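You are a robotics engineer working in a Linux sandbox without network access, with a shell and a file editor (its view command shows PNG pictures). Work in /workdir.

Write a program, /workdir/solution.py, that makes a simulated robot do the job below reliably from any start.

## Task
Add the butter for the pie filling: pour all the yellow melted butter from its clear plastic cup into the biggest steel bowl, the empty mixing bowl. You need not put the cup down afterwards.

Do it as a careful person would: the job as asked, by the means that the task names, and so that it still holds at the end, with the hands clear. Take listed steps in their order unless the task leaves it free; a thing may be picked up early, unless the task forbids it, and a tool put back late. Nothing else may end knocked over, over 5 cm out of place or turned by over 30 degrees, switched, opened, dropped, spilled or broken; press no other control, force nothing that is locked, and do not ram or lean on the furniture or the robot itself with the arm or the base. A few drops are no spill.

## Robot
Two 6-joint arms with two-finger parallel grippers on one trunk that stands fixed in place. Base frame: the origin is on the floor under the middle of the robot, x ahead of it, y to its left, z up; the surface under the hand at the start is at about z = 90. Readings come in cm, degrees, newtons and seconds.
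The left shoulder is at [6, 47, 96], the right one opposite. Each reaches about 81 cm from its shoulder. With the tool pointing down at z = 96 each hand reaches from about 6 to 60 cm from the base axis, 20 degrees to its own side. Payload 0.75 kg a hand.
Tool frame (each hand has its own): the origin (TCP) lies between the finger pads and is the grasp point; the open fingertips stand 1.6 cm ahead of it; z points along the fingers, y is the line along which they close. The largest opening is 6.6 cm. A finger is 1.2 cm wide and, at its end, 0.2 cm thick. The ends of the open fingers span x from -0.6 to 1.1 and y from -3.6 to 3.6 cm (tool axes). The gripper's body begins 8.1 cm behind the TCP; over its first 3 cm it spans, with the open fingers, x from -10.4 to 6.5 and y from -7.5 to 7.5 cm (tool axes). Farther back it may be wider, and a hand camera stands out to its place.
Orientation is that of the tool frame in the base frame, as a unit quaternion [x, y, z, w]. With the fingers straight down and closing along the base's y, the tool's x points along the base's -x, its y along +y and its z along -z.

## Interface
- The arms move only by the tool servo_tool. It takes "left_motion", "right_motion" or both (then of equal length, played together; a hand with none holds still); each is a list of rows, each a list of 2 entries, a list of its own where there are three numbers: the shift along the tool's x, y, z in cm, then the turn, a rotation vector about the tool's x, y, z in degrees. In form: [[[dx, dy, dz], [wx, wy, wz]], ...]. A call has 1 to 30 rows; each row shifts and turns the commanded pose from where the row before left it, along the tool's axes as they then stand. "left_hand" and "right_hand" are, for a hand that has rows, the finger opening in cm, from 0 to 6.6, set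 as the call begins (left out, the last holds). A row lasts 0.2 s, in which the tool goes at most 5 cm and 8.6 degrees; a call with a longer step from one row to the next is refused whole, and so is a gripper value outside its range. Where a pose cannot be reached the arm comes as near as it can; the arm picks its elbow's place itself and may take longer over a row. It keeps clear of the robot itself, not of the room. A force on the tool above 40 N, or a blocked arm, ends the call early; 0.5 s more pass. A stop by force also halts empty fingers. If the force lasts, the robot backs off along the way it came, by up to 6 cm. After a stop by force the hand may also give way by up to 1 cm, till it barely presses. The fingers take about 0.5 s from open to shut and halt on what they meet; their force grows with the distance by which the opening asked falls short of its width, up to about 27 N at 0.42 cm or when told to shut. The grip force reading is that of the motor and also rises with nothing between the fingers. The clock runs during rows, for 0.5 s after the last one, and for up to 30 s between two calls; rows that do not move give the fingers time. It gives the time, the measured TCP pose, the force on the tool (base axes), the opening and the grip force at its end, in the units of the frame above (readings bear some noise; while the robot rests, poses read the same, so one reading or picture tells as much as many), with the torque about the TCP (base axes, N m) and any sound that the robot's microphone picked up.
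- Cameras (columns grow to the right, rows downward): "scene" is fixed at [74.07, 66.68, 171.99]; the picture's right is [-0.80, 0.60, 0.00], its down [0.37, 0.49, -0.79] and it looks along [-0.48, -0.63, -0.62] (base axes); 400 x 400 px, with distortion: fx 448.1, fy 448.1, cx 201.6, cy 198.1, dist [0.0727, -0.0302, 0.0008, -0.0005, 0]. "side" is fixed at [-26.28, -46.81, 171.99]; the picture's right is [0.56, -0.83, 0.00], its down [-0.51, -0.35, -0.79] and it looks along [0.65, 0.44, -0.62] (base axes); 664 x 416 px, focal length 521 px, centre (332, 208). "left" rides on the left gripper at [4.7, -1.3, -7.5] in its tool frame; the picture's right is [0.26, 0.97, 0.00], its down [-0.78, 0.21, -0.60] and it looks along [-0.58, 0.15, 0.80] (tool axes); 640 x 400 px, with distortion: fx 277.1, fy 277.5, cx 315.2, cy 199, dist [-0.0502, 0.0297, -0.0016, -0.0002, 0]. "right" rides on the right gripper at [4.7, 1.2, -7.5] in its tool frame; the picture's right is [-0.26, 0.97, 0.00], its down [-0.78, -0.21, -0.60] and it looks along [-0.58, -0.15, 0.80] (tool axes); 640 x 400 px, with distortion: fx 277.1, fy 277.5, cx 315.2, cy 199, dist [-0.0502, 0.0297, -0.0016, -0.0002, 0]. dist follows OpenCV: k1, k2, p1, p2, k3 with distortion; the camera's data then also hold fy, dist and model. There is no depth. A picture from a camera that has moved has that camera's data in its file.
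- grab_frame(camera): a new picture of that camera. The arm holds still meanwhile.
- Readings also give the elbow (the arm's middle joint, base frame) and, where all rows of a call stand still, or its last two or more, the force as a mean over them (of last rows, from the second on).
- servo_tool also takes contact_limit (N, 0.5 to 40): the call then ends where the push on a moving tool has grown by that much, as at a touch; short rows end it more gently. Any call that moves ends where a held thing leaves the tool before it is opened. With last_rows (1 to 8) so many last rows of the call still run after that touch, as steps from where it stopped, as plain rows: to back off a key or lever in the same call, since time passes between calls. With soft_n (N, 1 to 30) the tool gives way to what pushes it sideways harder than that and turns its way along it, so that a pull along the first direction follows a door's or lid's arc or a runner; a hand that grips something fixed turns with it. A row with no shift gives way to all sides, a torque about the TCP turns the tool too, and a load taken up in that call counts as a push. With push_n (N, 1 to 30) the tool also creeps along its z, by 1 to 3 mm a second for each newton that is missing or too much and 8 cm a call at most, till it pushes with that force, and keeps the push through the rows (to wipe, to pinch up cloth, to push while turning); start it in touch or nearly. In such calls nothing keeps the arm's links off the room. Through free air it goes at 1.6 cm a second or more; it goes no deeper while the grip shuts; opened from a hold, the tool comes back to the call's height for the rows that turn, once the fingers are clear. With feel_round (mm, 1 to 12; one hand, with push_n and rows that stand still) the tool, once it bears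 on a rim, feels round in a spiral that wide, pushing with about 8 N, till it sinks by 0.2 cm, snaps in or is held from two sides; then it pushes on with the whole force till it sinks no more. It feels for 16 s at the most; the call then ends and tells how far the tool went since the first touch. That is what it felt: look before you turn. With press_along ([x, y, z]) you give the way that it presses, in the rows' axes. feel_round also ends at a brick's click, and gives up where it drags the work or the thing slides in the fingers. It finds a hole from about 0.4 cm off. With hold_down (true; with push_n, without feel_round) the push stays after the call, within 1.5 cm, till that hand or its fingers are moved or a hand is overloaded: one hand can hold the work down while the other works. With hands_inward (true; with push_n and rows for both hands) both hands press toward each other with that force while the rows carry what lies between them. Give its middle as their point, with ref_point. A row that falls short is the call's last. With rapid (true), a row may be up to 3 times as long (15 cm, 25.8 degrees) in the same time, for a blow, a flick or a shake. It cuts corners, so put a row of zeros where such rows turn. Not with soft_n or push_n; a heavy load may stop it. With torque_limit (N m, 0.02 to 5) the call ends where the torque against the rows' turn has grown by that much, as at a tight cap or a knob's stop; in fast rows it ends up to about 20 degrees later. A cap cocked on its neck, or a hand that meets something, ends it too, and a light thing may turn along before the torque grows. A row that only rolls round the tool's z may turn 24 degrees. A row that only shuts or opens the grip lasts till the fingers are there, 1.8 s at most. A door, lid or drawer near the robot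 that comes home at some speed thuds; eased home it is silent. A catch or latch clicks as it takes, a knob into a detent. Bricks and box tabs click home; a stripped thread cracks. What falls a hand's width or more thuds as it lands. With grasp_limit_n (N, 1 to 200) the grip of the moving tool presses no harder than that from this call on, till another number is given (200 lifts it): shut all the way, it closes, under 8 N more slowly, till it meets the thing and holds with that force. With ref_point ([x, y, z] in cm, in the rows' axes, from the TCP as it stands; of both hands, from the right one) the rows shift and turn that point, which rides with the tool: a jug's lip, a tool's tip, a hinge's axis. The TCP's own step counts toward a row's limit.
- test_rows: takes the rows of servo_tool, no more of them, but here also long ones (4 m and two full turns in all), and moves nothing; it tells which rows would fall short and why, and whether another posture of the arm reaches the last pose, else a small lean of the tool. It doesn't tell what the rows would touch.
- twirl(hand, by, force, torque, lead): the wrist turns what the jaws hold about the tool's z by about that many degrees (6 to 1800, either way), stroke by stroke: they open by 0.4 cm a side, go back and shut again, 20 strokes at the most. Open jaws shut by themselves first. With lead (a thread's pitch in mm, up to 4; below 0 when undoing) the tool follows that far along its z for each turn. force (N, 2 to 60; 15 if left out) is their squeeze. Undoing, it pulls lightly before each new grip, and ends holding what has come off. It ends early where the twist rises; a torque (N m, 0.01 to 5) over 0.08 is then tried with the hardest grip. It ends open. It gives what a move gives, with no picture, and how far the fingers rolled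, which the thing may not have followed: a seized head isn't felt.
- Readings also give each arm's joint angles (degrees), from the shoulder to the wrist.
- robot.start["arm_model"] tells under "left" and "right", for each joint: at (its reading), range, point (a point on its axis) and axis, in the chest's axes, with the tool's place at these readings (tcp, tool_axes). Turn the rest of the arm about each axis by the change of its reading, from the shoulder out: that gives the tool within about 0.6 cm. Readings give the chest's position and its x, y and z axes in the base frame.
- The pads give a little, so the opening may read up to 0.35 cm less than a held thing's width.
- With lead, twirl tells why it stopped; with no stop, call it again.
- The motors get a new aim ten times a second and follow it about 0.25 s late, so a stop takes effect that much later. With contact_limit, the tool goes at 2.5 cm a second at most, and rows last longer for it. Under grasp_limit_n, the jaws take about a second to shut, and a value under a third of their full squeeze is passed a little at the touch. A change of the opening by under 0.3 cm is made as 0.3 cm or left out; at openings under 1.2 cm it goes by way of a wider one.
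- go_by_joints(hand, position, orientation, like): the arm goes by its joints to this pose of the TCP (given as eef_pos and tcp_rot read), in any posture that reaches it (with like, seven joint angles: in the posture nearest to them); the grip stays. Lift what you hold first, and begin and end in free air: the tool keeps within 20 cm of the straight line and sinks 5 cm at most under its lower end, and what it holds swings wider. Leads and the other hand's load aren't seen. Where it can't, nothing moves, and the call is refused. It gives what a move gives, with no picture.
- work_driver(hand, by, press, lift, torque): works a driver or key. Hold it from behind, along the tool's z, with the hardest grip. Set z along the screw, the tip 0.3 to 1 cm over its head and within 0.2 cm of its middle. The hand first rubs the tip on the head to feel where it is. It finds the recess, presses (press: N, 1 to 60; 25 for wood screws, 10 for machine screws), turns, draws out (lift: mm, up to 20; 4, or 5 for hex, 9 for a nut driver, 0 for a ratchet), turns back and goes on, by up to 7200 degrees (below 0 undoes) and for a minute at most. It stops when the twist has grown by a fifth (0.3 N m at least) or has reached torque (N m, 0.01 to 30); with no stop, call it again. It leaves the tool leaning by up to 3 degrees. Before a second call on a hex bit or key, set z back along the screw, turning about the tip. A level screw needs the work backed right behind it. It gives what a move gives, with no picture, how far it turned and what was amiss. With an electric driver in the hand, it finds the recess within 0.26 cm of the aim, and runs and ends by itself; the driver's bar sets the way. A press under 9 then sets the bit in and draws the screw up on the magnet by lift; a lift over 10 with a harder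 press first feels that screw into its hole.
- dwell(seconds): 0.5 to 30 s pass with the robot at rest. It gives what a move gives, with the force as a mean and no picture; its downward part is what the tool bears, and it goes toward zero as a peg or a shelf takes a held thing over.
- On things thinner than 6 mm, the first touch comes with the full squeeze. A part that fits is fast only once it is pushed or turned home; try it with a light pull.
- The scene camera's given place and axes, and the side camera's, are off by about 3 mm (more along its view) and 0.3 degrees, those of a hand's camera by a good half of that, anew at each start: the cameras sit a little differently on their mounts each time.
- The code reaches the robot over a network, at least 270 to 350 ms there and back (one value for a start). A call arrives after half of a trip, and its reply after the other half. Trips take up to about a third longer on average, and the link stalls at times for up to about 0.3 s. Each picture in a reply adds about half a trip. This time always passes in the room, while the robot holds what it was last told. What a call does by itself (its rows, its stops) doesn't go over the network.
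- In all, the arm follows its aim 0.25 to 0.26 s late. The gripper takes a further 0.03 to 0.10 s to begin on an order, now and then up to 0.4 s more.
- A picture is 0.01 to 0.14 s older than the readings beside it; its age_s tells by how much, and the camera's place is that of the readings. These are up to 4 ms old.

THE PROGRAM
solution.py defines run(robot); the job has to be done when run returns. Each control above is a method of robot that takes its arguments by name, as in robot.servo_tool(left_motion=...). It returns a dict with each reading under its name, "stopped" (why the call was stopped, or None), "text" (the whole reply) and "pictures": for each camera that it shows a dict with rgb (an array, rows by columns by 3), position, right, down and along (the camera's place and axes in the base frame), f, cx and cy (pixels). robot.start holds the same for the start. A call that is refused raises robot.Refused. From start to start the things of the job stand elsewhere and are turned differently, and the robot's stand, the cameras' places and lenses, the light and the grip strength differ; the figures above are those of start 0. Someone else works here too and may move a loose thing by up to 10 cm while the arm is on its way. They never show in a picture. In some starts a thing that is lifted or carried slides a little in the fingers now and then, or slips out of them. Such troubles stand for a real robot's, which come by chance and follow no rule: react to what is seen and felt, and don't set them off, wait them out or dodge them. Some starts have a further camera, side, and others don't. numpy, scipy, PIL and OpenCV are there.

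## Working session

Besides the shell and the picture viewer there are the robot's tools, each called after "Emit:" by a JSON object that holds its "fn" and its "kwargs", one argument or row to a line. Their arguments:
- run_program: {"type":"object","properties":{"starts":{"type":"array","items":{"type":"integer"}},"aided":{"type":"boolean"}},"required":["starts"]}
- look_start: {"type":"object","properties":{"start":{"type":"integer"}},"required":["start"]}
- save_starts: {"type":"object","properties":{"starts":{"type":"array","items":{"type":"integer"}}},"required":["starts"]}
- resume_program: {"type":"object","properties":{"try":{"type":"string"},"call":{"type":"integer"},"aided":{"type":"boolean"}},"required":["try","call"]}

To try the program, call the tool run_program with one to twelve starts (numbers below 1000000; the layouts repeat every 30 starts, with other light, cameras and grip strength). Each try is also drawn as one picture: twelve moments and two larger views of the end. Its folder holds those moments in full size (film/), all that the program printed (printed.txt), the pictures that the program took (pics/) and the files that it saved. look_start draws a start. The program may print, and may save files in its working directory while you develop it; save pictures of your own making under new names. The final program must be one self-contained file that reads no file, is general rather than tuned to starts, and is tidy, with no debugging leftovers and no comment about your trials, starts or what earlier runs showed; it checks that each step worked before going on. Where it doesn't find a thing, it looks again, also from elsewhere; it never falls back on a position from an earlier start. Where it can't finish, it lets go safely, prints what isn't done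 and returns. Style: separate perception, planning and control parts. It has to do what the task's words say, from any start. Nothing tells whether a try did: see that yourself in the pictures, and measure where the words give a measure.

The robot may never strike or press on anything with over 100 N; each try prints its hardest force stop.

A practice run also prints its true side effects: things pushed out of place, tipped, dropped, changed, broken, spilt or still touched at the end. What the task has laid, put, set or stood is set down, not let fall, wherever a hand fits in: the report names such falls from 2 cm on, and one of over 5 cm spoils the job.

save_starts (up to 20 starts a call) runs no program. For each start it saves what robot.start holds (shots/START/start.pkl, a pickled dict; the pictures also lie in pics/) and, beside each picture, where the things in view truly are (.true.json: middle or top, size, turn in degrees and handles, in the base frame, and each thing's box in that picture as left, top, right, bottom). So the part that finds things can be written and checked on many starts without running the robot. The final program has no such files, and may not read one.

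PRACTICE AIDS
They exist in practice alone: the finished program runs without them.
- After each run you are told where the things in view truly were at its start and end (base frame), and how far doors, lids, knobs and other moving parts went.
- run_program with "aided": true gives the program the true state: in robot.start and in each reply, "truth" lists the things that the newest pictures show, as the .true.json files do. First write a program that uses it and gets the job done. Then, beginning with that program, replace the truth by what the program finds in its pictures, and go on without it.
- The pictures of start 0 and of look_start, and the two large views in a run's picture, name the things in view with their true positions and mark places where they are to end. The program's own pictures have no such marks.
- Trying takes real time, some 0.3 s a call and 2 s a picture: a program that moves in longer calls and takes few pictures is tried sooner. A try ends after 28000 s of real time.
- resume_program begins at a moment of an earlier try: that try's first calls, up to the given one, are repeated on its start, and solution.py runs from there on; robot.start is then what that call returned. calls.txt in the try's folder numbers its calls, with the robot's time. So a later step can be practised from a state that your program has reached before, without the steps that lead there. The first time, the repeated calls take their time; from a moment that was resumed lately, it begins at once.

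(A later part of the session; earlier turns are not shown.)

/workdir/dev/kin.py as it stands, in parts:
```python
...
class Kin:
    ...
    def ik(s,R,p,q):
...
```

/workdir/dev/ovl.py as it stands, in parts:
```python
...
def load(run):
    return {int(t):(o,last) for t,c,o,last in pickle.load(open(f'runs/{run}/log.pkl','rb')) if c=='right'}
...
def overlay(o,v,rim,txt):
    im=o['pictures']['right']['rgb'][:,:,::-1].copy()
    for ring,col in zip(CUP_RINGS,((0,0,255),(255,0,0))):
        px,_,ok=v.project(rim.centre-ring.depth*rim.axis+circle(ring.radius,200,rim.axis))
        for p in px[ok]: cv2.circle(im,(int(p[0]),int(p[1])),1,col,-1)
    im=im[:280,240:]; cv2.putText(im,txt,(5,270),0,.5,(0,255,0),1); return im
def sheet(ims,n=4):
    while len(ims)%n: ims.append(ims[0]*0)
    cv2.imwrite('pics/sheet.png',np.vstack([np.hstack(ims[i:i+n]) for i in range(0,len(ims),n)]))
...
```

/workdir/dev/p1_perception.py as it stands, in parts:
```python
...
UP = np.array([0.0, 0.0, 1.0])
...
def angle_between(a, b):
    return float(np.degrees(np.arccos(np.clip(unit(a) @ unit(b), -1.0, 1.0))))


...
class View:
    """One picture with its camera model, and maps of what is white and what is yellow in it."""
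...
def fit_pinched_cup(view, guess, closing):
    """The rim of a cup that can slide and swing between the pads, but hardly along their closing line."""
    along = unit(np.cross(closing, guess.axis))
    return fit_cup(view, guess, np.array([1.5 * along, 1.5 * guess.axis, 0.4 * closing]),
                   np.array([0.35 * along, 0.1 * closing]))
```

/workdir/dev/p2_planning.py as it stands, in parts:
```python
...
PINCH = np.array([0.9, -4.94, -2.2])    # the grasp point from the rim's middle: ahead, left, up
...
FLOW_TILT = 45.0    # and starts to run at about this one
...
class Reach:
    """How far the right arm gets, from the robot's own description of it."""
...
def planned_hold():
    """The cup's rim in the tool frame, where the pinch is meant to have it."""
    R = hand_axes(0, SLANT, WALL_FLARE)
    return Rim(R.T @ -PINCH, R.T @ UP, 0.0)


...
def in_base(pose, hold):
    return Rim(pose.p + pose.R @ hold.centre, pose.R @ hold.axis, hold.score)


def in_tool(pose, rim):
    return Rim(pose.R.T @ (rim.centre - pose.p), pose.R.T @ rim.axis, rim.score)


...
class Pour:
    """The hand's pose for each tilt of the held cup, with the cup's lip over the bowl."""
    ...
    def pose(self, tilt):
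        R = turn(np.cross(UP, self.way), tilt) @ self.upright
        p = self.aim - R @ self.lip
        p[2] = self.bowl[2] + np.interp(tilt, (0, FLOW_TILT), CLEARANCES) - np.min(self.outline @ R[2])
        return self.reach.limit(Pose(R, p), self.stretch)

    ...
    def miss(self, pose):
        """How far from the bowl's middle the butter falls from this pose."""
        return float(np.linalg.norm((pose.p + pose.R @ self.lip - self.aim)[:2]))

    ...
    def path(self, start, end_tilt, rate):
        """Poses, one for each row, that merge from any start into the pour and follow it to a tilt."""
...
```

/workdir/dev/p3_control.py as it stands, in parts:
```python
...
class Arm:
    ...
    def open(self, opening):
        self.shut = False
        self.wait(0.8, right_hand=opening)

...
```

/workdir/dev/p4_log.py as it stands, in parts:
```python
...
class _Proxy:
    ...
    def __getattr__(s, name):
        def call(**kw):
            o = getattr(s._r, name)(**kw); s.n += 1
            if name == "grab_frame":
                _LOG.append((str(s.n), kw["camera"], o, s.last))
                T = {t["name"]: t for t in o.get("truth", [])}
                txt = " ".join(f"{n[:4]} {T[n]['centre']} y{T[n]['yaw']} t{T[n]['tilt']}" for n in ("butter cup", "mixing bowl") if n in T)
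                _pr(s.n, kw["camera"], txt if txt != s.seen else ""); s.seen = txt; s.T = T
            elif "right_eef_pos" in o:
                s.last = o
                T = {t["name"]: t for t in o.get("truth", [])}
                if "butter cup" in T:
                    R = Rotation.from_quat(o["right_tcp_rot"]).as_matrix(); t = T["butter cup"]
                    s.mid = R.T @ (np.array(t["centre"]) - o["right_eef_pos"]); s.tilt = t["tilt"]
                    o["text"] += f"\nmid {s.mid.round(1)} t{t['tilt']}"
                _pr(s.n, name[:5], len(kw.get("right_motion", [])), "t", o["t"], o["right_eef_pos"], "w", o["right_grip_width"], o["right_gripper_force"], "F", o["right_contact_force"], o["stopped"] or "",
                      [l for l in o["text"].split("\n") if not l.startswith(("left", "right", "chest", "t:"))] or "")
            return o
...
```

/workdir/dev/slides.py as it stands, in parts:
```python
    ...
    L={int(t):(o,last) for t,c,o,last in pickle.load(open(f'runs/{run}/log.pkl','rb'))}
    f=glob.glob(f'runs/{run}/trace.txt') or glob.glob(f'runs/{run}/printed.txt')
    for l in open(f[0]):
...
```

Emit:
{"fn": "run_program", "kwargs": {
  "starts": [18,19,16,17,34,30,13,14],
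  "aided": true
}}

```text
start 18: the program ran to its end; ended at 295 s after 156 calls; force stops 0; side effects: none; picture: runs/008_start18/film.png
truly, at the start (base frame, cm): butter cup middle [46.9, -27.6, 93.8], turned 161.0 degrees; mixing bowl middle [41.4, 4.7, 95.5], turned 87.0 degrees
truly, at the end (base frame, cm): butter cup middle [50.6, -27.5, 93.8], turned 114.0 degrees; mixing bowl middle [41.4, 4.7, 95.5], turned 87.0 degrees; non-slip mat middle [78.6, -21.5, 90.1], turned -89.0 degrees; cutting board middle [83.3, -18.6, 90.8], turned -88.0 degrees; sugar cup middle [74.0, -60.2, 93.8], turned -90.0 degrees; egg yolk middle [86.8, -57.0, 90.9]
A 0 2.8: | w0.34 +0.0,+0.0 t2 | w0.30 -0.0,-0.0 t3 | w0.30 -0.1,+0.0 t2 | w0.30 -0.2,-0.1 t2 | w0.27 -0.0,+0.0 t3 | w0.27 +0.0,+0.1 t6
B 0 1.8: | w0.23 +0.0,+0.0 t2 | w0.23 -0.0,+0.1 t3 | w0.23 -0.1,+0.0 t2 | w0.23 -0.2,+0.1 t2 | w0.23 -0.0,+0.7 t2 | w0.23 +0.1,+0.7 t5
C 15 1.8: | w0.34 +0.0,+0.0 t0 | w0.34 +0.1,+0.0 t3 | w0.34 -0.1,-0.0 t1 | w0.34 -0.1,+0.0 t3 | w0.34 -0.1,-0.0 t3 | w0.34 -0.1,+0.1 t1
D 24 1.6: | w0.38 +0.0,+0.0 t3 | w0.38 +0.0,+0.0 t3 | w0.38 +0.0,+0.1 t3 | w0.38 -0.2,+0.2 t3 | w0.34 -0.3,+0.3 t5 | w0.27 -0.7,+0.5 t15
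E 35 1.5: | w0.57 +0.0,+0.0 t7 | w0.27 +1.2,+2.5 t5 | w0.23 +1.1,+2.6 t4 | w0.23 +1.0,+2.5 t3 | w0.19 +1.3,+3.1 t4 | w0.19 +1.4,+3.2 t4
F 15 2.8: | w0.34 +0.0,+0.0 t0 | w0.34 -0.0,-0.0 t2 | w0.34 -0.1,-0.0 t0 | w0.30 -0.2,-0.0 t3 | w0.23 -0.1,+0.2 t5 | w0.23 -0.0,+0.2 t4

start 19: the program ran to its end; ended at 314 s after 156 calls; force stops 0; side effects: none; picture: runs/008_start19/film.png
truly, at the start (base frame, cm): butter cup middle [45.1, -29.1, 93.8], turned 98.0 degrees; mixing bowl middle [40.8, 11.2, 95.5], turned 80.0 degrees
truly, at the end (base frame, cm): butter cup middle [47.2, -29.0, 93.8], turned 86.0 degrees; mixing bowl middle [40.8, 11.2, 95.5], turned 80.0 degrees; sugar cup middle [74.0, -55.2, 93.8], turned -90.0 degrees; non-slip mat middle [78.6, -16.5, 90.1], turned -89.0 degrees; cutting board middle [83.3, -13.6, 90.8], turned -88.0 degrees
E 35 1.5: | w0.29 +0.0,+0.0 t10 | w0.29 +0.1,-0.0 t8 | w0.26 +0.2,-0.1 t8 | w0.26 +0.3,-0.1 t12 | w0.26 +0.4,-0.2 t10 | w0.26 +0.3,+0.0 t10
F 15 2.8: | w0.35 +0.0,+0.0 t1 | w0.35 -0.0,+0.0 t2 | w0.35 +0.2,-0.0 t1 | w0.32 +0.6,-0.0 t3 | w0.26 +0.8,+0.0 t3 | w0.26 +0.5,+0.1 t2
A 0 2.8: | w0.32 +0.0,+0.0 t0 | w0.32 +0.0,+0.1 t3 | w0.26 +0.0,+0.0 t2 | w0.20 +0.3,+0.3 t4 | w0.20 +0.4,+1.0 t5 | w0.20 +0.2,+1.1 t5
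B 0 1.8: | w0.26 +0.0,+0.0 t0 | w0.26 +0.1,+0.0 t2 | w0.26 +0.3,+0.1 t1 | w0.20 +0.6,+0.2 t3 | w0.20 +0.8,+1.5 t6 | w0.20 +0.6,+1.6 t5
C 15 1.8: | w0.20 +0.0,+0.0 t0 | w0.20 +0.0,-0.1 t2 | w0.20 +0.2,+0.3 t1 | w0.20 +0.5,+0.1 t3 | w0.20 +0.6,+0.5 t3 | w0.20 +0.4,+0.7 t1
D 24 1.6: | w0.38 +0.0,+0.0 t1 | w0.38 +0.0,-0.1 t3 | w0.38 +0.2,-0.1 t2 | w0.35 +0.4,-0.3 t6 | w0.35 +0.3,-0.4 t7 | w0.26 -0.0,+0.1 t3

start 16: the program ran to its end; ended at 313 s after 156 calls; force stops 0; side effects: none; picture: runs/008_start16/film.png
truly, at the start (base frame, cm): butter cup middle [45.6, -31.8, 93.8], turned -170.0 degrees; mixing bowl middle [38.8, -1.1, 95.5], turned -6.0 degrees
truly, at the end (base frame, cm): butter cup middle [52.4, -32.1, 93.8], turned 133.0 degrees; mixing bowl middle [38.8, -1.1, 95.5], turned -6.0 degrees; sugar cup middle [74.0, -60.2, 93.8], turned -90.0 degrees; non-slip mat middle [78.6, -21.5, 90.1], turned -89.0 degrees; cutting board middle [83.3, -18.6, 90.8], turned -88.0 degrees; egg bowl middle [89.2, -57.0, 92.9], turned -90.0 degrees; egg yolk middle [90.4, -55.0, 90.9]
A 0 2.8: | w0.23 +0.0,+0.0 t2 | w0.23 -0.1,-0.1 t3 | w0.23 +0.0,-0.0 t1 | w0.23 +0.2,-0.3 t2 | w0.23 +0.2,-0.2 t2 | w0.20 +0.0,+0.1 t2
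B 0 1.8: | w0.23 +0.0,+0.0 t3 | w0.23 -0.0,+0.0 t4 | w0.23 +0.1,+0.1 t3 | w0.23 +0.2,-0.2 t3 | w0.23 +0.3,-0.1 t3 | w0.23 +0.1,+0.0 t3
C 15 1.8: | w0.33 +0.0,+0.0 t0 | w0.33 +0.0,-0.0 t2 | w0.33 +0.1,-0.0 t1 | w0.33 +0.1,-0.2 t0 | w0.25 +0.2,-0.3 t0 | w0.25 +0.2,-0.0 t1
D 24 1.6: | w0.38 +0.0,+0.0 t3 | w0.38 +0.6,+1.1 t2 | w0.38 +0.7,+1.0 t1 | w0.38 +0.8,+1.3 t3 | w0.38 +0.7,+1.4 t2 | w0.38 +0.8,+1.6 t2
E 35 1.5: | w0.35 +0.0,+0.0 t3 | w0.35 -0.0,+0.1 t2 | w0.30 -0.0,+0.0 t4 | w0.28 -0.2,-0.1 t8 | w0.28 -0.2,-0.1 t7 | w0.25 -0.2,+0.4 t9
F 15 2.8: | w0.38 +0.0,+0.0 t3 | w0.38 -0.0,-0.1 t3 | w0.38 +0.2,+0.0 t2 | w0.33 +0.0,-0.0 t4 | w0.30 -0.0,-0.0 t5 | w0.25 -0.2,+0.2 t7

start 17: the program ran to its end; ended at 296 s after 156 calls; force stops 0; side effects: none; picture: runs/008_start17/film.png
truly, at the start (base frame, cm): butter cup middle [38.8, -30.8, 93.8], turned -109.0 degrees; mixing bowl middle [40.4, -0.6, 95.5], turned -94.0 degrees
truly, at the end (base frame, cm): butter cup middle [43.5, -29.3, 93.8], turned -143.0 degrees; mixing bowl middle [40.4, -0.6, 95.5], turned -94.0 degrees; non-slip mat middle [78.6, -21.5, 90.1], turned -89.0 degrees; sugar cup middle [74.0, -60.2, 93.8], turned -90.0 degrees; cutting board middle [83.3, -18.6, 90.8], turned -88.0 degrees
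F 15 2.8: | w0.30 +0.0,+0.0 t1 | w0.30 -0.1,-0.0 t3 | w0.29 -0.0,+0.3 t2 | w0.21 +0.0,+0.8 t2 | w0.21 +0.1,+0.8 t1 | w0.21 +0.0,+0.9 t3
A 0 2.8: | w0.21 +0.0,+0.0 t0 | w0.21 -0.0,+0.0 t2 | w0.21 -0.1,+0.0 t1 | w0.21 +0.1,+1.1 t5 | w0.21 +0.1,+1.1 t5 | w0.21 -0.0,+1.2 t4
B 0 1.8: | w0.21 +0.0,+0.0 t1 | w0.21 -0.1,+0.1 t2 | w0.21 -0.1,+0.1 t1 | w0.21 +0.0,+0.3 t2 | w0.21 +0.2,+0.8 t2 | w0.21 -0.0,+0.8 t2
C 15 1.8: | w0.30 +0.0,+0.0 t0 | w0.30 -0.1,+0.1 t2 | w0.30 -0.2,+0.1 t2 | w0.27 +0.1,+0.0 t2 | w0.27 +0.1,+0.0 t3 | w0.27 -0.0,+0.1 t1
D 24 1.6: | w0.42 +0.0,+0.0 t0 | w0.42 -0.0,+0.0 t2 | w0.42 -0.1,+0.1 t2 | w0.42 +0.1,+0.0 t2 | w0.40 -0.1,+0.1 t2 | w0.36 -0.2,+0.3 t3
E 35 1.5: | w0.44 +0.0,+0.0 t6 | w0.27 +0.0,+0.9 t6 | w0.25 +0.0,+1.2 t7 | w0.21 +0.1,+1.8 t12 | w0.21 +0.1,+1.8 t10 | w0.21 +0.8,+3.1 t11

start 34: the program ran to its end; ended at 277 s after 156 calls; force stops 0; side effects: none; picture: runs/008_start34/film.png
truly, at the start (base frame, cm): butter cup middle [33.1, -18.4, 93.8], turned 162.0 degrees; mixing bowl middle [38.9, 6.6, 95.5], turned 100.0 degrees
truly, at the end (base frame, cm): butter cup middle [33.4, -16.5, 93.8], turned 161.0 degrees; mixing bowl middle [38.9, 6.6, 95.5], turned 100.0 degrees
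E 35 1.5: | w0.46 +0.0,+0.0 t2 | w0.45 -0.0,-0.0 t2 | w0.45 +0.0,-0.1 t2 | w0.38 -0.1,+0.2 t6 | w0.38 -0.1,+0.2 t5 | w0.38 -0.1,+0.1 t4
F 15 2.8: | w0.33 +0.0,+0.0 t0 | w0.32 -0.1,-0.1 t2 | w0.32 -0.0,-0.1 t2 | w0.32 +0.0,+0.0 t1 | w0.32 +0.2,-0.0 t2 | w0.32 +0.1,+0.0 t2
A 0 2.8: | w0.21 +0.0,+0.0 t0 | w0.21 -0.0,+0.1 t2 | w0.20 +0.0,+0.4 t2 | w0.20 +0.0,+0.9 t2 | w0.20 +0.1,+1.4 t2 | w0.20 +0.1,+1.4 t4
B 0 1.8: | w0.21 +0.0,+0.0 t0 | w0.20 +0.0,+0.2 t2 | w0.20 +0.1,+0.3 t2 | w0.20 +0.1,+0.3 t2 | w0.20 +0.2,+0.8 t2 | w0.20 +0.2,+1.2 t4
C 15 1.8: | w0.20 +0.0,+0.0 t0 | w0.20 +0.1,-0.1 t2 | w0.20 +0.3,+0.3 t1 | w0.20 +0.1,+0.4 t0 | w0.20 +0.3,+0.4 t2 | w0.20 +0.3,+0.3 t2
D 24 1.6: | w0.33 +0.0,+0.0 t0 | w0.32 -0.0,-0.0 t2 | w0.26 -0.0,-0.0 t1 | w0.26 -0.0,+0.1 t2 | w0.26 -0.0,+0.2 t1 | w0.26 -0.0,+0.1 t2

start 30: the program ran to its end; ended at 291 s after 146 calls; force stops 0; side effects: none; picture: runs/008_start30/film.png
truly, at the start (base frame, cm): butter cup middle [38.8, -38.5, 93.8], turned -102.0 degrees; mixing bowl middle [40.8, 8.9, 95.5], turned 179.0 degrees
truly, at the end (base frame, cm): butter cup middle [40.4, -39.5, 93.8], turned -96.0 degrees; mixing bowl middle [40.8, 8.9, 95.5], turned 179.0 degrees; sugar cup middle [74.0, -65.2, 93.8], turned -90.0 degrees; non-slip mat middle [78.6, -26.5, 90.1], turned -89.0 degrees
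D 24 1.6: | w0.45 +0.0,+0.0 t1 | w0.45 -0.1,+0.1 t2 | w0.38 -1.0,+1.0 t12 | w0.33 -1.2,+1.3 t15 | w0.33 -1.1,+1.3 t14 | w0.25 -0.6,+1.0 t15
E 35 1.5: | w0.62 +0.0,+0.0 t2 | w0.62 -0.1,+0.1 t2 the cup slipped out of the fingers
F 15 2.8: | w0.26 +0.0,+0.0 t1 | w0.26 -0.1,+0.1 t2 | w0.23 -0.4,+0.4 t3 | w0.23 -0.9,+0.7 t7 | w0.23 -0.7,+1.4 t7 | w0.23 +0.1,+2.2 t5
A 0 2.8: | w0.33 +0.0,+0.0 t0 | w0.29 -0.2,+0.0 t2 | w0.23 -0.3,+0.7 t3 | w0.23 -0.8,+1.4 t8 | w0.23 -0.7,+1.3 t8 | w0.23 -0.3,+1.2 t4
B 0 1.8: | w0.31 +0.0,+0.0 t1 | w0.31 -0.1,+0.0 t1 | w0.23 -0.3,+0.6 t3 | w0.23 -0.8,+0.8 t7 | w0.23 -0.5,+1.6 t9 | w0.23 +0.0,+1.5 t6
C 15 1.8: | w0.23 +0.0,+0.0 t2 | w0.23 -0.1,+0.0 t2 | w0.23 -0.4,+0.1 t2 | w0.23 -0.9,+0.3 t4 | w0.23 -0.9,+0.3 t4 | w0.23 -0.5,+0.3 t3

start 13: the program ran to its end; ended at 295 s after 156 calls; force stops 0; side effects: none; picture: runs/008_start13/film.png
truly, at the start (base frame, cm): butter cup middle [45.2, -22.1, 93.8], turned 111.0 degrees; mixing bowl middle [38.8, 4.4, 95.5], turned -163.0 degrees
truly, at the end (base frame, cm): butter cup middle [46.5, -22.5, 93.8], turned 104.0 degrees; mixing bowl middle [38.8, 4.4, 95.5], turned -163.0 degrees; non-slip mat middle [78.6, -21.5, 90.1], turned -89.0 degrees; cutting board middle [83.3, -18.6, 90.8], turned -88.0 degrees; sugar cup middle [74.0, -60.2, 93.8], turned -90.0 degrees
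F 15 2.8: | w0.24 +0.0,+0.0 t5 | w0.24 -0.1,+0.0 t5 | w0.24 -0.4,-0.0 t5 | w0.24 -0.5,-0.0 t3 | w0.24 -0.4,-0.0 t1 | w0.24 -0.4,+0.1 t4
A 0 2.8: | w0.31 +0.0,+0.0 t1 | w0.31 -0.0,+0.0 t2 | w0.31 -0.3,-0.0 t1 | w0.31 -0.5,-0.1 t4 | w0.31 -0.4,-0.1 t4 | w0.31 -0.3,-0.0 t0
B 0 1.8: | w0.36 +0.0,+0.0 t0 | w0.36 -0.1,+0.0 t2 | w0.36 -0.3,-0.0 t0 | w0.36 -0.4,-0.1 t3 | w0.36 -0.4,-0.1 t3 | w0.36 -0.3,+0.0 t1
C 15 1.8: | w0.34 +0.0,+0.0 t3 | w0.34 -0.1,+0.1 t5 | w0.34 -0.3,-0.1 t4 | w0.34 -0.4,-0.1 t1 | w0.34 -0.4,-0.1 t1 | w0.34 -0.2,+0.0 t3
D 24 1.6: | w0.24 +0.0,+0.0 t2 | w0.24 -0.1,+0.1 t4 | w0.24 -0.3,+0.1 t3 | w0.24 -0.6,-0.0 t1 | w0.24 -0.5,-0.0 t3 | w0.24 -0.3,+0.1 t3
E 35 1.5: | w0.43 +0.0,+0.0 t2 | w0.43 -0.1,-0.0 t4 | w0.43 -0.2,+0.1 t4 | w0.43 -0.6,-0.0 t2 | w0.43 -0.6,-0.0 t2 | w0.43 -0.2,+0.1 t3

start 14: the program ran to its end; ended at 322 s after 156 calls; force stops 0; side effects: none; picture: runs/008_start14/film.png
truly, at the start (base frame, cm): butter cup middle [34.9, -37.2, 93.8], turned 46.0 degrees; mixing bowl middle [38.9, 6.2, 95.5], turned -112.0 degrees
truly, at the end (base frame, cm): butter cup middle [38.2, -35.5, 93.8], turned 38.0 degrees; mixing bowl middle [38.9, 6.2, 95.5], turned -112.0 degrees; sugar cup middle [74.0, -65.2, 93.8], turned -90.0 degrees; non-slip mat middle [78.6, -26.5, 90.1], turned -89.0 degrees
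D 24 1.6: | w0.26 +0.0,+0.0 t3 | w0.26 -0.0,-0.0 t4 | w0.24 -0.0,+0.3 t2 | w0.22 -0.2,+0.5 t4 | w0.22 -0.2,+0.4 t2 | w0.22 +0.1,+1.2 t5
E 35 1.5: | w0.52 +0.0,+0.0 t2 | w0.52 -0.0,-0.1 t3 | w0.52 -0.1,-0.1 t3 | w0.36 -0.6,+0.6 t10 | w0.36 -0.5,+0.6 t9 | w0.28 -0.6,+0.7 t12
F 15 2.8: | w0.36 +0.0,+0.0 t0 | w0.36 +0.0,-0.0 t2 | w0.36 +0.0,+0.0 t1 | w0.36 -0.1,+0.1 t3 | w0.36 -0.0,+0.2 t2 | w0.32 +0.2,+0.1 t2
A 0 2.8: | w0.22 +0.0,+0.0 t3 | w0.20 +0.1,+0.4 t7 | w0.20 -0.0,+0.4 t5 | w0.20 -0.1,+0.4 t2 | w0.20 -0.1,+0.4 t2 | w0.20 -0.0,+0.4 t5
B 0 1.8: | w0.20 +0.0,+0.0 t0 | w0.20 +0.0,-0.1 t2 | w0.20 -0.1,+0.4 t2 | w0.20 -0.2,+0.4 t2 | w0.22 +0.1,+1.7 t2 | w0.20 +0.1,+1.6 t4
C 15 1.8: | w0.20 +0.0,+0.0 t0 | w0.20 +0.0,+0.2 t1 | w0.20 +0.0,+0.2 t0 | w0.20 -0.1,+0.4 t4 | w0.20 -0.0,+0.9 t3 | w0.20 +0.1,+0.8 t1
```

```bash
cd /workdir && cat > dev/test_plan2.py <<'EOF'
import sys,pickle,itertools; sys.path.insert(0,'dev')
exec(open('dev/p1_perception.py').read()+open('dev/p2_planning.py').read())
from kin import Kin
np.set_printoptions(precision=0,suppress=True,linewidth=220)
st=pickle.load(open('shots/0/start.pkl','rb')); k=Kin(st,'right'); reach=Reach(st)
g=np.array([[x,y,z] for x in np.linspace(-10.4,6.5,12) for y in np.linspace(-7.5,7.5,12) for z in(-8.1,-11.1)])
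SLANT=15; PINCH=np.array([0.5,-4.86,-2.8]); FLOW_TILT=50
for D,(l0,l1),POUR_YAW in itertools.product((68,),((130,130),(140,140),(150,150),(150,120),(165,120),(180,120)),(0,-10,-20)):
    bowl=np.r_[reach.shoulder[:2]+D*np.array([np.cos(1.),np.sin(1.)]),100.7]
    q=np.array([50,20,60,0,50,0.]); Q=[];M=[];Z=[];es=0;G=[]
    for th in range(0,131,5):
        LIP_ANGLE=np.interp(th,[50,110],[l0,l1])
        P=Pour(reach,planned_hold(),bowl); P.stretch=0.92
        c=P.pose(th); q,e=k.ik(c.R,c.p,q); Q.append(q); M.append(P.miss(c)); lip=c.p+c.R@P.lip; Z.append(lip[2]); es=max(es,e)
        if th>=45:
            box=g@c.R.T+c.p; low=box[box[:,2]<lip[2]]; G.append(np.linalg.norm(low[:,:2]-lip[:2]-1.*P.way[:2],axis=1).min() if len(low) else 99)
    Q=np.array(Q); print(l0,l1,POUR_YAW,'miss0,30,40,50,60,75,90',np.array(M)[[0,6,8,10,12,15,18]],'z60,75,90,120',np.array(Z)[[12,15,18,24]],'min|j6|',abs(Q[:,4]).min().round(),'end',Q[-1],'maxstep',abs(np.diff(Q,axis=0)).max().round(),'err',round(es,1),'gap',min(G).__round__(1))
EOF
python dev/test_plan2.py
```

```text
130 130 0 miss0,30,40,50,60,75,90 [25. 18. 14. 11.  7.  3.  0.] z60,75,90,120 [107. 105. 106. 110.] min|j6| 38.0 end [  65.   37.   69. -151.   66.   78.] maxstep 10.0 err 0.0 gap 4.6
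130 130 -10 miss0,30,40,50,60,75,90 [23. 17. 14. 11.  8.  4.  1.] z60,75,90,120 [107. 105. 106. 110.] min|j6| 50.0 end [  68.   41.   61. -143.   70.   65.] maxstep 8.0 err 0.0 gap 4.6
130 130 -20 miss0,30,40,50,60,75,90 [21. 16. 13. 11.  9.  5.  3.] z60,75,90,120 [107. 105. 106. 110.] min|j6| 62.0 end [  70.   43.   57. -138.   76.   54.] maxstep 7.0 err 0.0 gap 4.6
140 140 0 miss0,30,40,50,60,75,90 [26. 17. 13.  9.  6.  1.  0.] z60,75,90,120 [107. 105. 107. 111.] min|j6| 26.0 end [  61.   35.   73. -163.   65.  103.] maxstep 15.0 err 0.0 gap 3.7
140 140 -10 miss0,30,40,50,60,75,90 [24. 16. 13.  9.  6.  1.  0.] z60,75,90,120 [107. 105. 107. 111.] min|j6| 39.0 end [  64.   37.   69. -154.   68.   90.] maxstep 10.0 err 0.0 gap 3.7
140 140 -20 miss0,30,40,50,60,75,90 [22. 15. 12.  9.  6.  3.  1.] z60,75,90,120 [107. 105. 107. 111.] min|j6| 51.0 end [  67.   41.   62. -146.   71.   77.] maxstep 8.0 err 0.0 gap 3.7
150 150 0 miss0,30,40,50,60,75,90 [27. 17. 13.  8.  5.  0.  0.] z60,75,90,120 [107. 106. 107. 112.] min|j6| 14.0 end [  57.   36.   71. -174.   65.  128.] maxstep 29.0 err 0.0 gap 2.6
150 150 -10 miss0,30,40,50,60,75,90 [25. 15. 12.  8.  4.  0.  0.] z60,75,90,120 [107. 106. 107. 112.] min|j6| 27.0 end [  60.   36.   70. -164.   67.  114.] maxstep 15.0 err 0.0 gap 2.6
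150 150 -20 miss0,30,40,50,60,75,90 [23. 14. 11.  8.  5.  1.  0.] z60,75,90,120 [107. 106. 107. 112.] min|j6| 40.0 end [  63.   38.   67. -156.   70.  100.] maxstep 10.0 err 0.0 gap 2.6
150 120 0 miss0,30,40,50,60,75,90 [27. 17. 13.  8.  5.  1.  0.] z60,75,90,120 [107. 105. 106. 109.] min|j6| 28.0 end [  69.   42.   60. -140.   69.   53.] maxstep 14.0 err 0.0 gap 5.3
150 120 -10 miss0,30,40,50,60,75,90 [25. 15. 12.  8.  5.  2.  1.] z60,75,90,120 [107. 105. 106. 109.] min|j6| 38.0 end [  71.   43.   57. -135.   76.   43.] maxstep 11.0 err 0.0 gap 5.3
150 120 -20 miss0,30,40,50,60,75,90 [23. 14. 11.  8.  5.  3.  3.] z60,75,90,120 [107. 105. 106. 109.] min|j6| 47.0 end [  73.   43.   57. -131.   84.   36.] maxstep 9.0 err 0.0 gap 5.3
165 120 0 miss0,30,40,50,60,75,90 [27. 16. 12.  8.  4.  0.  0.] z60,75,90,120 [107. 105. 106. 109.] min|j6| 16.0 end [  69.   42.   60. -140.   69.   53.] maxstep 24.0 err 0.0 gap 4.3
165 120 -10 miss0,30,40,50,60,75,90 [25. 15. 11.  7.  4.  0.  0.] z60,75,90,120 [107. 105. 106. 109.] min|j6| 26.0 end [  71.   43.   57. -135.   76.   43.] maxstep 16.0 err 0.0 gap 4.3
165 120 -20 miss0,30,40,50,60,75,90 [24. 14. 10.  6.  4.  1.  2.] z60,75,90,120 [107. 105. 106. 109.] min|j6| 35.0 end [  73.   43.   57. -131.   84.   36.] maxstep 12.0 err 0.0 gap 4.3
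180 120 0 miss0,30,40,50,60,75,90 [27. 16. 12.  8.  4.  0.  0.] z60,75,90,120 [107. 106. 107. 109.] min|j6| 6.0 end [  69.   42.   60. -140.   69.   53.] maxstep 56.0 err 0.0 gap 4.0
180 120 -10 miss0,30,40,50,60,75,90 [26. 14. 10.  6.  3.  0.  0.] z60,75,90,120 [107. 106. 107. 109.] min|j6| 15.0 end [  71.   43.   57. -135.   76.   43.] maxstep 27.0 err 0.0 gap 4.0
180 120 -20 miss0,30,40,50,60,75,90 [24. 13.  9.  5.  3.  0.  1.] z60,75,90,120 [107. 106. 107. 109.] min|j6| 24.0 end [  73.   43.   57. -131.   84.   36.] maxstep 18.0 err 0.0 gap 4.0
```

```bash
cd /workdir && cat > dev/test_hold.py <<'EOF'
import sys,pickle,glob,time,re; sys.path.insert(0,'dev')
import ovl; from ovl import *
ovl.SLANT=15; ovl.PINCH=np.array([0.5,-4.86,-2.8])
ims=[]
for s in (18,19,16,17,34,30,13,14):
    run=f'008_start{s}'; L=load(run)
    names=[l[0] for l in open(f'runs/{run}/printed.txt') if re.match(r'[A-F] ',l)]
    groups=[]; prev=0
    for i,(o,last) in L.items():
        w=last['right_grip_width']
        if w>2 and prev<2: groups.append([])
        groups[-1].append(i); prev=w
    if len(groups)!=len(names): print('groups',len(groups))
    near=re.findall(r'near .*score=(0\.\d\d)',open(f'runs/{run}/trace.txt').read()); print(run,'near',dict(zip(names,near)))
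    g=groups[names.index('F')]
    for i in g[2:]:
        o,last=L[i]; P=pose(last); v=View(o['pictures']['right'])
        r=fit_pinched_cup(v,in_base(P,planned_hold()),P.R[:,1])
        h=in_tool(P,r); T={t['name']:t for t in o['truth']}
        tr=T.get('butter cup'); tm=P.R.T@(np.array(tr['centre'])-P.p) if tr else None
        print(' ',i,'w',last['right_grip_width'],'s%.2f'%r.score,h.centre,h.axis,'depth %.1f'%(h.centre@h.axis),'mid',h.centre-3.6*h.axis,'true',tm,'tilt %.0f'%angle_between(r.axis,UP),tr and tr['tilt'])
        if s in(30,17): ims.append(overlay(o,v,r,f'{s} {i}'))
sheet(ims)
EOF
python dev/test_hold.py
```

```text
008_start18 near {'A': '0.49', 'B': '0.52', 'C': '0.51', 'D': '0.42', 'E': '0.47', 'F': '0.47'}
  141 w 0.34 s0.24 [-0.41  5.14 -2.32] [-0.22  0.07 -0.97] depth 2.7 mid [0.38 4.89 1.18] true [0.65 4.75 1.34] tilt 5 0
  143 w 0.34 s0.26 [-0.57  5.03 -1.78] [-0.19  0.12 -0.97] depth 2.5 mid [0.12 4.59 1.73] true [0.64 4.69 1.3 ] tilt 2 2
  145 w 0.34 s0.27 [-0.55  4.98 -2.02] [-0.25  0.09 -0.96] depth 2.5 mid [0.35 4.65 1.45] true [0.54 4.71 1.29] tilt 4 0
  147 w 0.3 s0.27 [-0.49  5.01 -1.68] [-0.2   0.12 -0.97] depth 2.3 mid [0.22 4.58 1.82] true [0.49 4.71 1.33] tilt 3 3
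  150 w 0.23 s0.26 [-0.06  4.97 -1.88] [-0.19  0.13 -0.97] depth 2.5 mid [0.63 4.49 1.62] true [0.55 4.63 1.57] tilt 2 5
  152 w 0.23 s0.26 [-0.32  4.88 -1.62] [-0.15  0.1  -0.98] depth 2.1 mid [0.23 4.54 1.92] true [0.61 4.64 1.54] tilt 6 4
008_start19 near {'E': '0.49', 'F': '0.47', 'A': '0.48', 'B': '0.51', 'C': '0.48', 'D': '0.46'}
  37 w 0.35 s0.24 [-0.67  4.95 -1.89] [-0.18  0.08 -0.98] depth 2.4 mid [-0.03  4.67  1.64] true [-0.22  4.62  0.84] tilt 5 1
  39 w 0.35 s0.24 [-0.6   5.   -1.96] [-0.17  0.08 -0.98] depth 2.4 mid [0.01 4.72 1.58] true [-0.22  4.64  0.85] tilt 3 2
  41 w 0.35 s0.23 [-0.54  4.95 -1.67] [-0.16  0.17 -0.97] depth 2.5 mid [0.05 4.34 1.83] true [0.02 4.76 0.8 ] tilt 8 1
  43 w 0.32 s0.26 [-0.13  5.02 -1.88] [-0.16  0.12 -0.98] depth 2.5 mid [0.44 4.58 1.64] true [0.37 4.54 0.81] tilt 5 3
  46 w 0.26 s0.22 [-0.1   4.91 -1.49] [-0.11  0.11 -0.99] depth 2.0 mid [0.29 4.54 2.07] true [0.55 4.57 0.89] tilt 8 3
  48 w 0.26 s0.22 [ 0.21  5.02 -1.97] [-0.21  0.15 -0.97] depth 2.6 mid [0.97 4.49 1.51] true [0.32 4.72 0.92] tilt 5 2
008_start16 near {'A': '0.50', 'B': '0.51', 'C': '0.53', 'D': '0.50', 'E': '0.58', 'F': '0.52'}
  141 w 0.38 s0.28 [-0.9   4.87 -2.57] [-0.23  0.08 -0.97] depth 3.1 mid [-0.08  4.57  0.93] true [-0.15  4.7   0.62] tilt 2 3
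  143 w 0.38 s0.29 [-1.14  4.73 -2.38] [-0.19  0.08 -0.98] depth 2.9 mid [-0.45  4.45  1.14] true [-0.15  4.63  0.54] tilt 2 3
  145 w 0.38 s0.31 [-0.69  4.87 -2.7 ] [-0.23  0.09 -0.97] depth 3.2 mid [0.12 4.53 0.79] true [0.01 4.69 0.63] tilt 1 2
  147 w 0.33 s0.30 [-0.92  4.82 -2.15] [-0.17  0.11 -0.98] depth 2.8 mid [-0.31  4.42  1.37] true [-0.11  4.54  0.58] tilt 5 4
  150 w 0.3 s0.27 [-1.05  4.79 -2.05] [-0.12  0.1  -0.99] depth 2.6 mid [-0.63  4.43  1.51] true [-0.2   4.49  0.61] tilt 6 5
  152 w 0.25 s0.31 [-0.95  4.9  -2.19] [-0.12  0.12 -0.99] depth 2.9 mid [-0.53  4.48  1.36] true [-0.31  4.6   0.85] tilt 8 7
008_start17 near {'F': '0.54', 'A': '0.53', 'B': '0.54', 'C': '0.54', 'D': '0.51', 'E': '0.51'}
  11 w 0.3 s0.25 [-0.24  5.16 -2.23] [-0.24  0.15 -0.96] depth 3.0 mid [0.63 4.62 1.22] true [0.87 4.45 0.88] tilt 3 1
  13 w 0.3 s0.25 [-0.33  5.08 -2.1 ] [-0.24  0.16 -0.96] depth 2.9 mid [0.54 4.5  1.35] true [0.74 4.45 0.85] tilt 1 3
  15 w 0.29 s0.28 [-1.27  4.84 -0.88] [-0.14  0.17 -0.98] depth 1.9 mid [-0.78  4.21  2.63] true [0.82 4.44 1.13] tilt 7 2
  17 w 0.21 s0.27 [-0.23  5.15 -1.5 ] [-0.2   0.12 -0.97] depth 2.1 mid [0.47 4.72 2.01] true [0.88 4.04 1.68] tilt 3 2
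  20 w 0.21 s0.27 [-0.07  5.26 -1.52] [-0.16  0.14 -0.98] depth 2.2 mid [0.5  4.76 2.  ] true [0.96 3.94 1.68] tilt 4 1
  22 w 0.21 s0.27 [-0.39  5.02 -1.08] [-0.18  0.14 -0.97] depth 1.9 mid [0.26 4.5  2.42] true [0.87 4.36 1.74] tilt 5 3
008_start34 near {'E': '0.55', 'F': '0.54', 'A': '0.50', 'B': '0.48', 'C': '0.56', 'D': '0.56'}
  37 w 0.33 s0.26 [-0.56  5.28 -2.09] [-0.22  0.12 -0.97] depth 2.8 mid [0.25 4.85 1.39] true [0.01 4.84 1.28] tilt 2 0
  39 w 0.32 s0.26 [-0.61  5.3  -2.2 ] [-0.24  0.12 -0.96] depth 2.9 mid [0.26 4.88 1.27] true [-0.05  4.85  1.16] tilt 1 2
  41 w 0.32 s0.24 [-0.77  5.07 -1.32] [-0.22  0.24 -0.94] depth 2.6 mid [0.02 4.19 2.09] true [-0.02  4.85  1.19] tilt 7 2
  43 w 0.32 s0.24 [-0.72  5.28 -2.02] [-0.2   0.12 -0.97] depth 2.8 mid [-0.01  4.83  1.48] true [0.06 4.89 1.32] tilt 3 1
  46 w 0.32 s0.23 [ 0.    5.4  -2.66] [-0.3   0.12 -0.95] depth 3.2 mid [1.07 4.98 0.76] true [0.17 4.89 1.28] tilt 4 2
  48 w 0.32 s0.24 [-0.77  5.3  -2.08] [-0.19  0.08 -0.98] depth 2.6 mid [-0.09  5.01  1.44] true [0.07 4.79 1.29] tilt 3 2
008_start30 near {'D': '0.60', 'E': '0.65', 'F': '0.56', 'A': '0.52', 'B': '0.53', 'C': '0.55'}
  53 w 0.26 s0.31 [-0.18  4.98 -2.16] [-0.24  0.12 -0.96] depth 2.7 mid [0.68 4.53 1.31] true [1.35 4.66 1.66] tilt 6 1
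  55 w 0.26 s0.29 [-0.22  4.91 -2.17] [-0.24  0.12 -0.96] depth 2.7 mid [0.64 4.49 1.3 ] true [1.29 4.51 1.72] tilt 6 2
  57 w 0.23 s0.30 [-0.05  4.98 -1.91] [-0.18  0.13 -0.98] depth 2.5 mid [0.59 4.53 1.6 ] true [1.   4.34 2.05] tilt 7 3
  59 w 0.23 s0.23 [-0.22  4.99 -1.69] [-0.16  0.13 -0.98] depth 2.3 mid [0.37 4.54 1.83] true [0.48 4.32 2.35] tilt 5 7
  62 w 0.23 s0.25 [ 0.07  4.93 -1.24] [-0.18  0.12 -0.98] depth 1.8 mid [0.7  4.5  2.28] true [0.67 4.18 3.01] tilt 3 7
  64 w 0.23 s0.26 [0.28 4.95 0.02] [-0.16  0.1  -0.98] depth 0.4 mid [0.84 4.58 3.55] true [1.41 4.16 3.89] tilt 9 5
008_start13 near {'F': '0.47', 'A': '0.51', 'B': '0.53', 'C': '0.53', 'D': '0.49', 'E': '0.45'}
  11 w 0.24 s0.27 [-0.37  4.83 -2.86] [-0.2   0.1  -0.98] depth 3.3 mid [0.34 4.47 0.66] true [0.59 4.72 0.84] tilt 7 5
  13 w 0.24 s0.26 [-0.57  4.77 -2.7 ] [-0.19  0.1  -0.98] depth 3.2 mid [0.12 4.41 0.82] true [0.53 4.69 0.87] tilt 7 5
  15 w 0.24 s0.26 [-0.48  4.8  -3.05] [-0.22  0.08 -0.97] depth 3.4 mid [0.31 4.52 0.46] true [0.23 4.64 0.81] tilt 8 5
  17 w 0.24 s0.27 [-0.63  4.78 -2.72] [-0.18  0.09 -0.98] depth 3.2 mid [0.02 4.44 0.81] true [0.08 4.72 0.81] tilt 4 3
  20 w 0.24 s0.25 [-0.37  4.76 -2.83] [-0.23  0.11 -0.97] depth 3.3 mid [0.47 4.37 0.65] true [0.14 4.71 0.81] tilt 1 1
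  22 w 0.24 s0.24 [-0.2   4.92 -3.17] [-0.22  0.1  -0.97] depth 3.6 mid [0.6  4.56 0.32] true [0.23 4.63 0.92] tilt 6 4
008_start14 near {'D': '0.44', 'E': '0.53', 'F': '0.45', 'A': '0.50', 'B': '0.51', 'C': '0.45'}
  63 w 0.36 s0.24 [-0.34  5.16 -2.08] [-0.23  0.13 -0.96] depth 2.8 mid [0.48 4.69 1.39] true [0.54 4.65 1.43] tilt 1 0
  65 w 0.36 s0.22 [-0.09  5.23 -2.15] [-0.29  0.15 -0.95] depth 2.9 mid [0.96 4.68 1.25] true [0.58 4.63 1.43] tilt 7 2
  67 w 0.36 s0.27 [-0.63  4.94 -1.09] [-0.22  0.23 -0.95] depth 2.3 mid [0.15 4.09 2.33] true [0.55 4.68 1.48] tilt 5 1
  69 w 0.36 s0.23 [-0.78  5.03 -1.71] [-0.22  0.1  -0.97] depth 2.3 mid [0.02 4.66 1.79] true [0.43 4.91 1.55] tilt 2 3
  72 w 0.36 s0.28 [-1.17  4.96 -1.18] [-0.12  0.1  -0.99] depth 1.8 mid [-0.72  4.59  2.37] true [0.51 4.9  1.59] tilt 6 2
  74 w 0.32 s0.26 [-0.2   4.99 -1.22] [-0.21  0.25 -0.94] depth 2.4 mid [0.57 4.1  2.18] true [0.74 4.6  1.58] tilt 7 2
```

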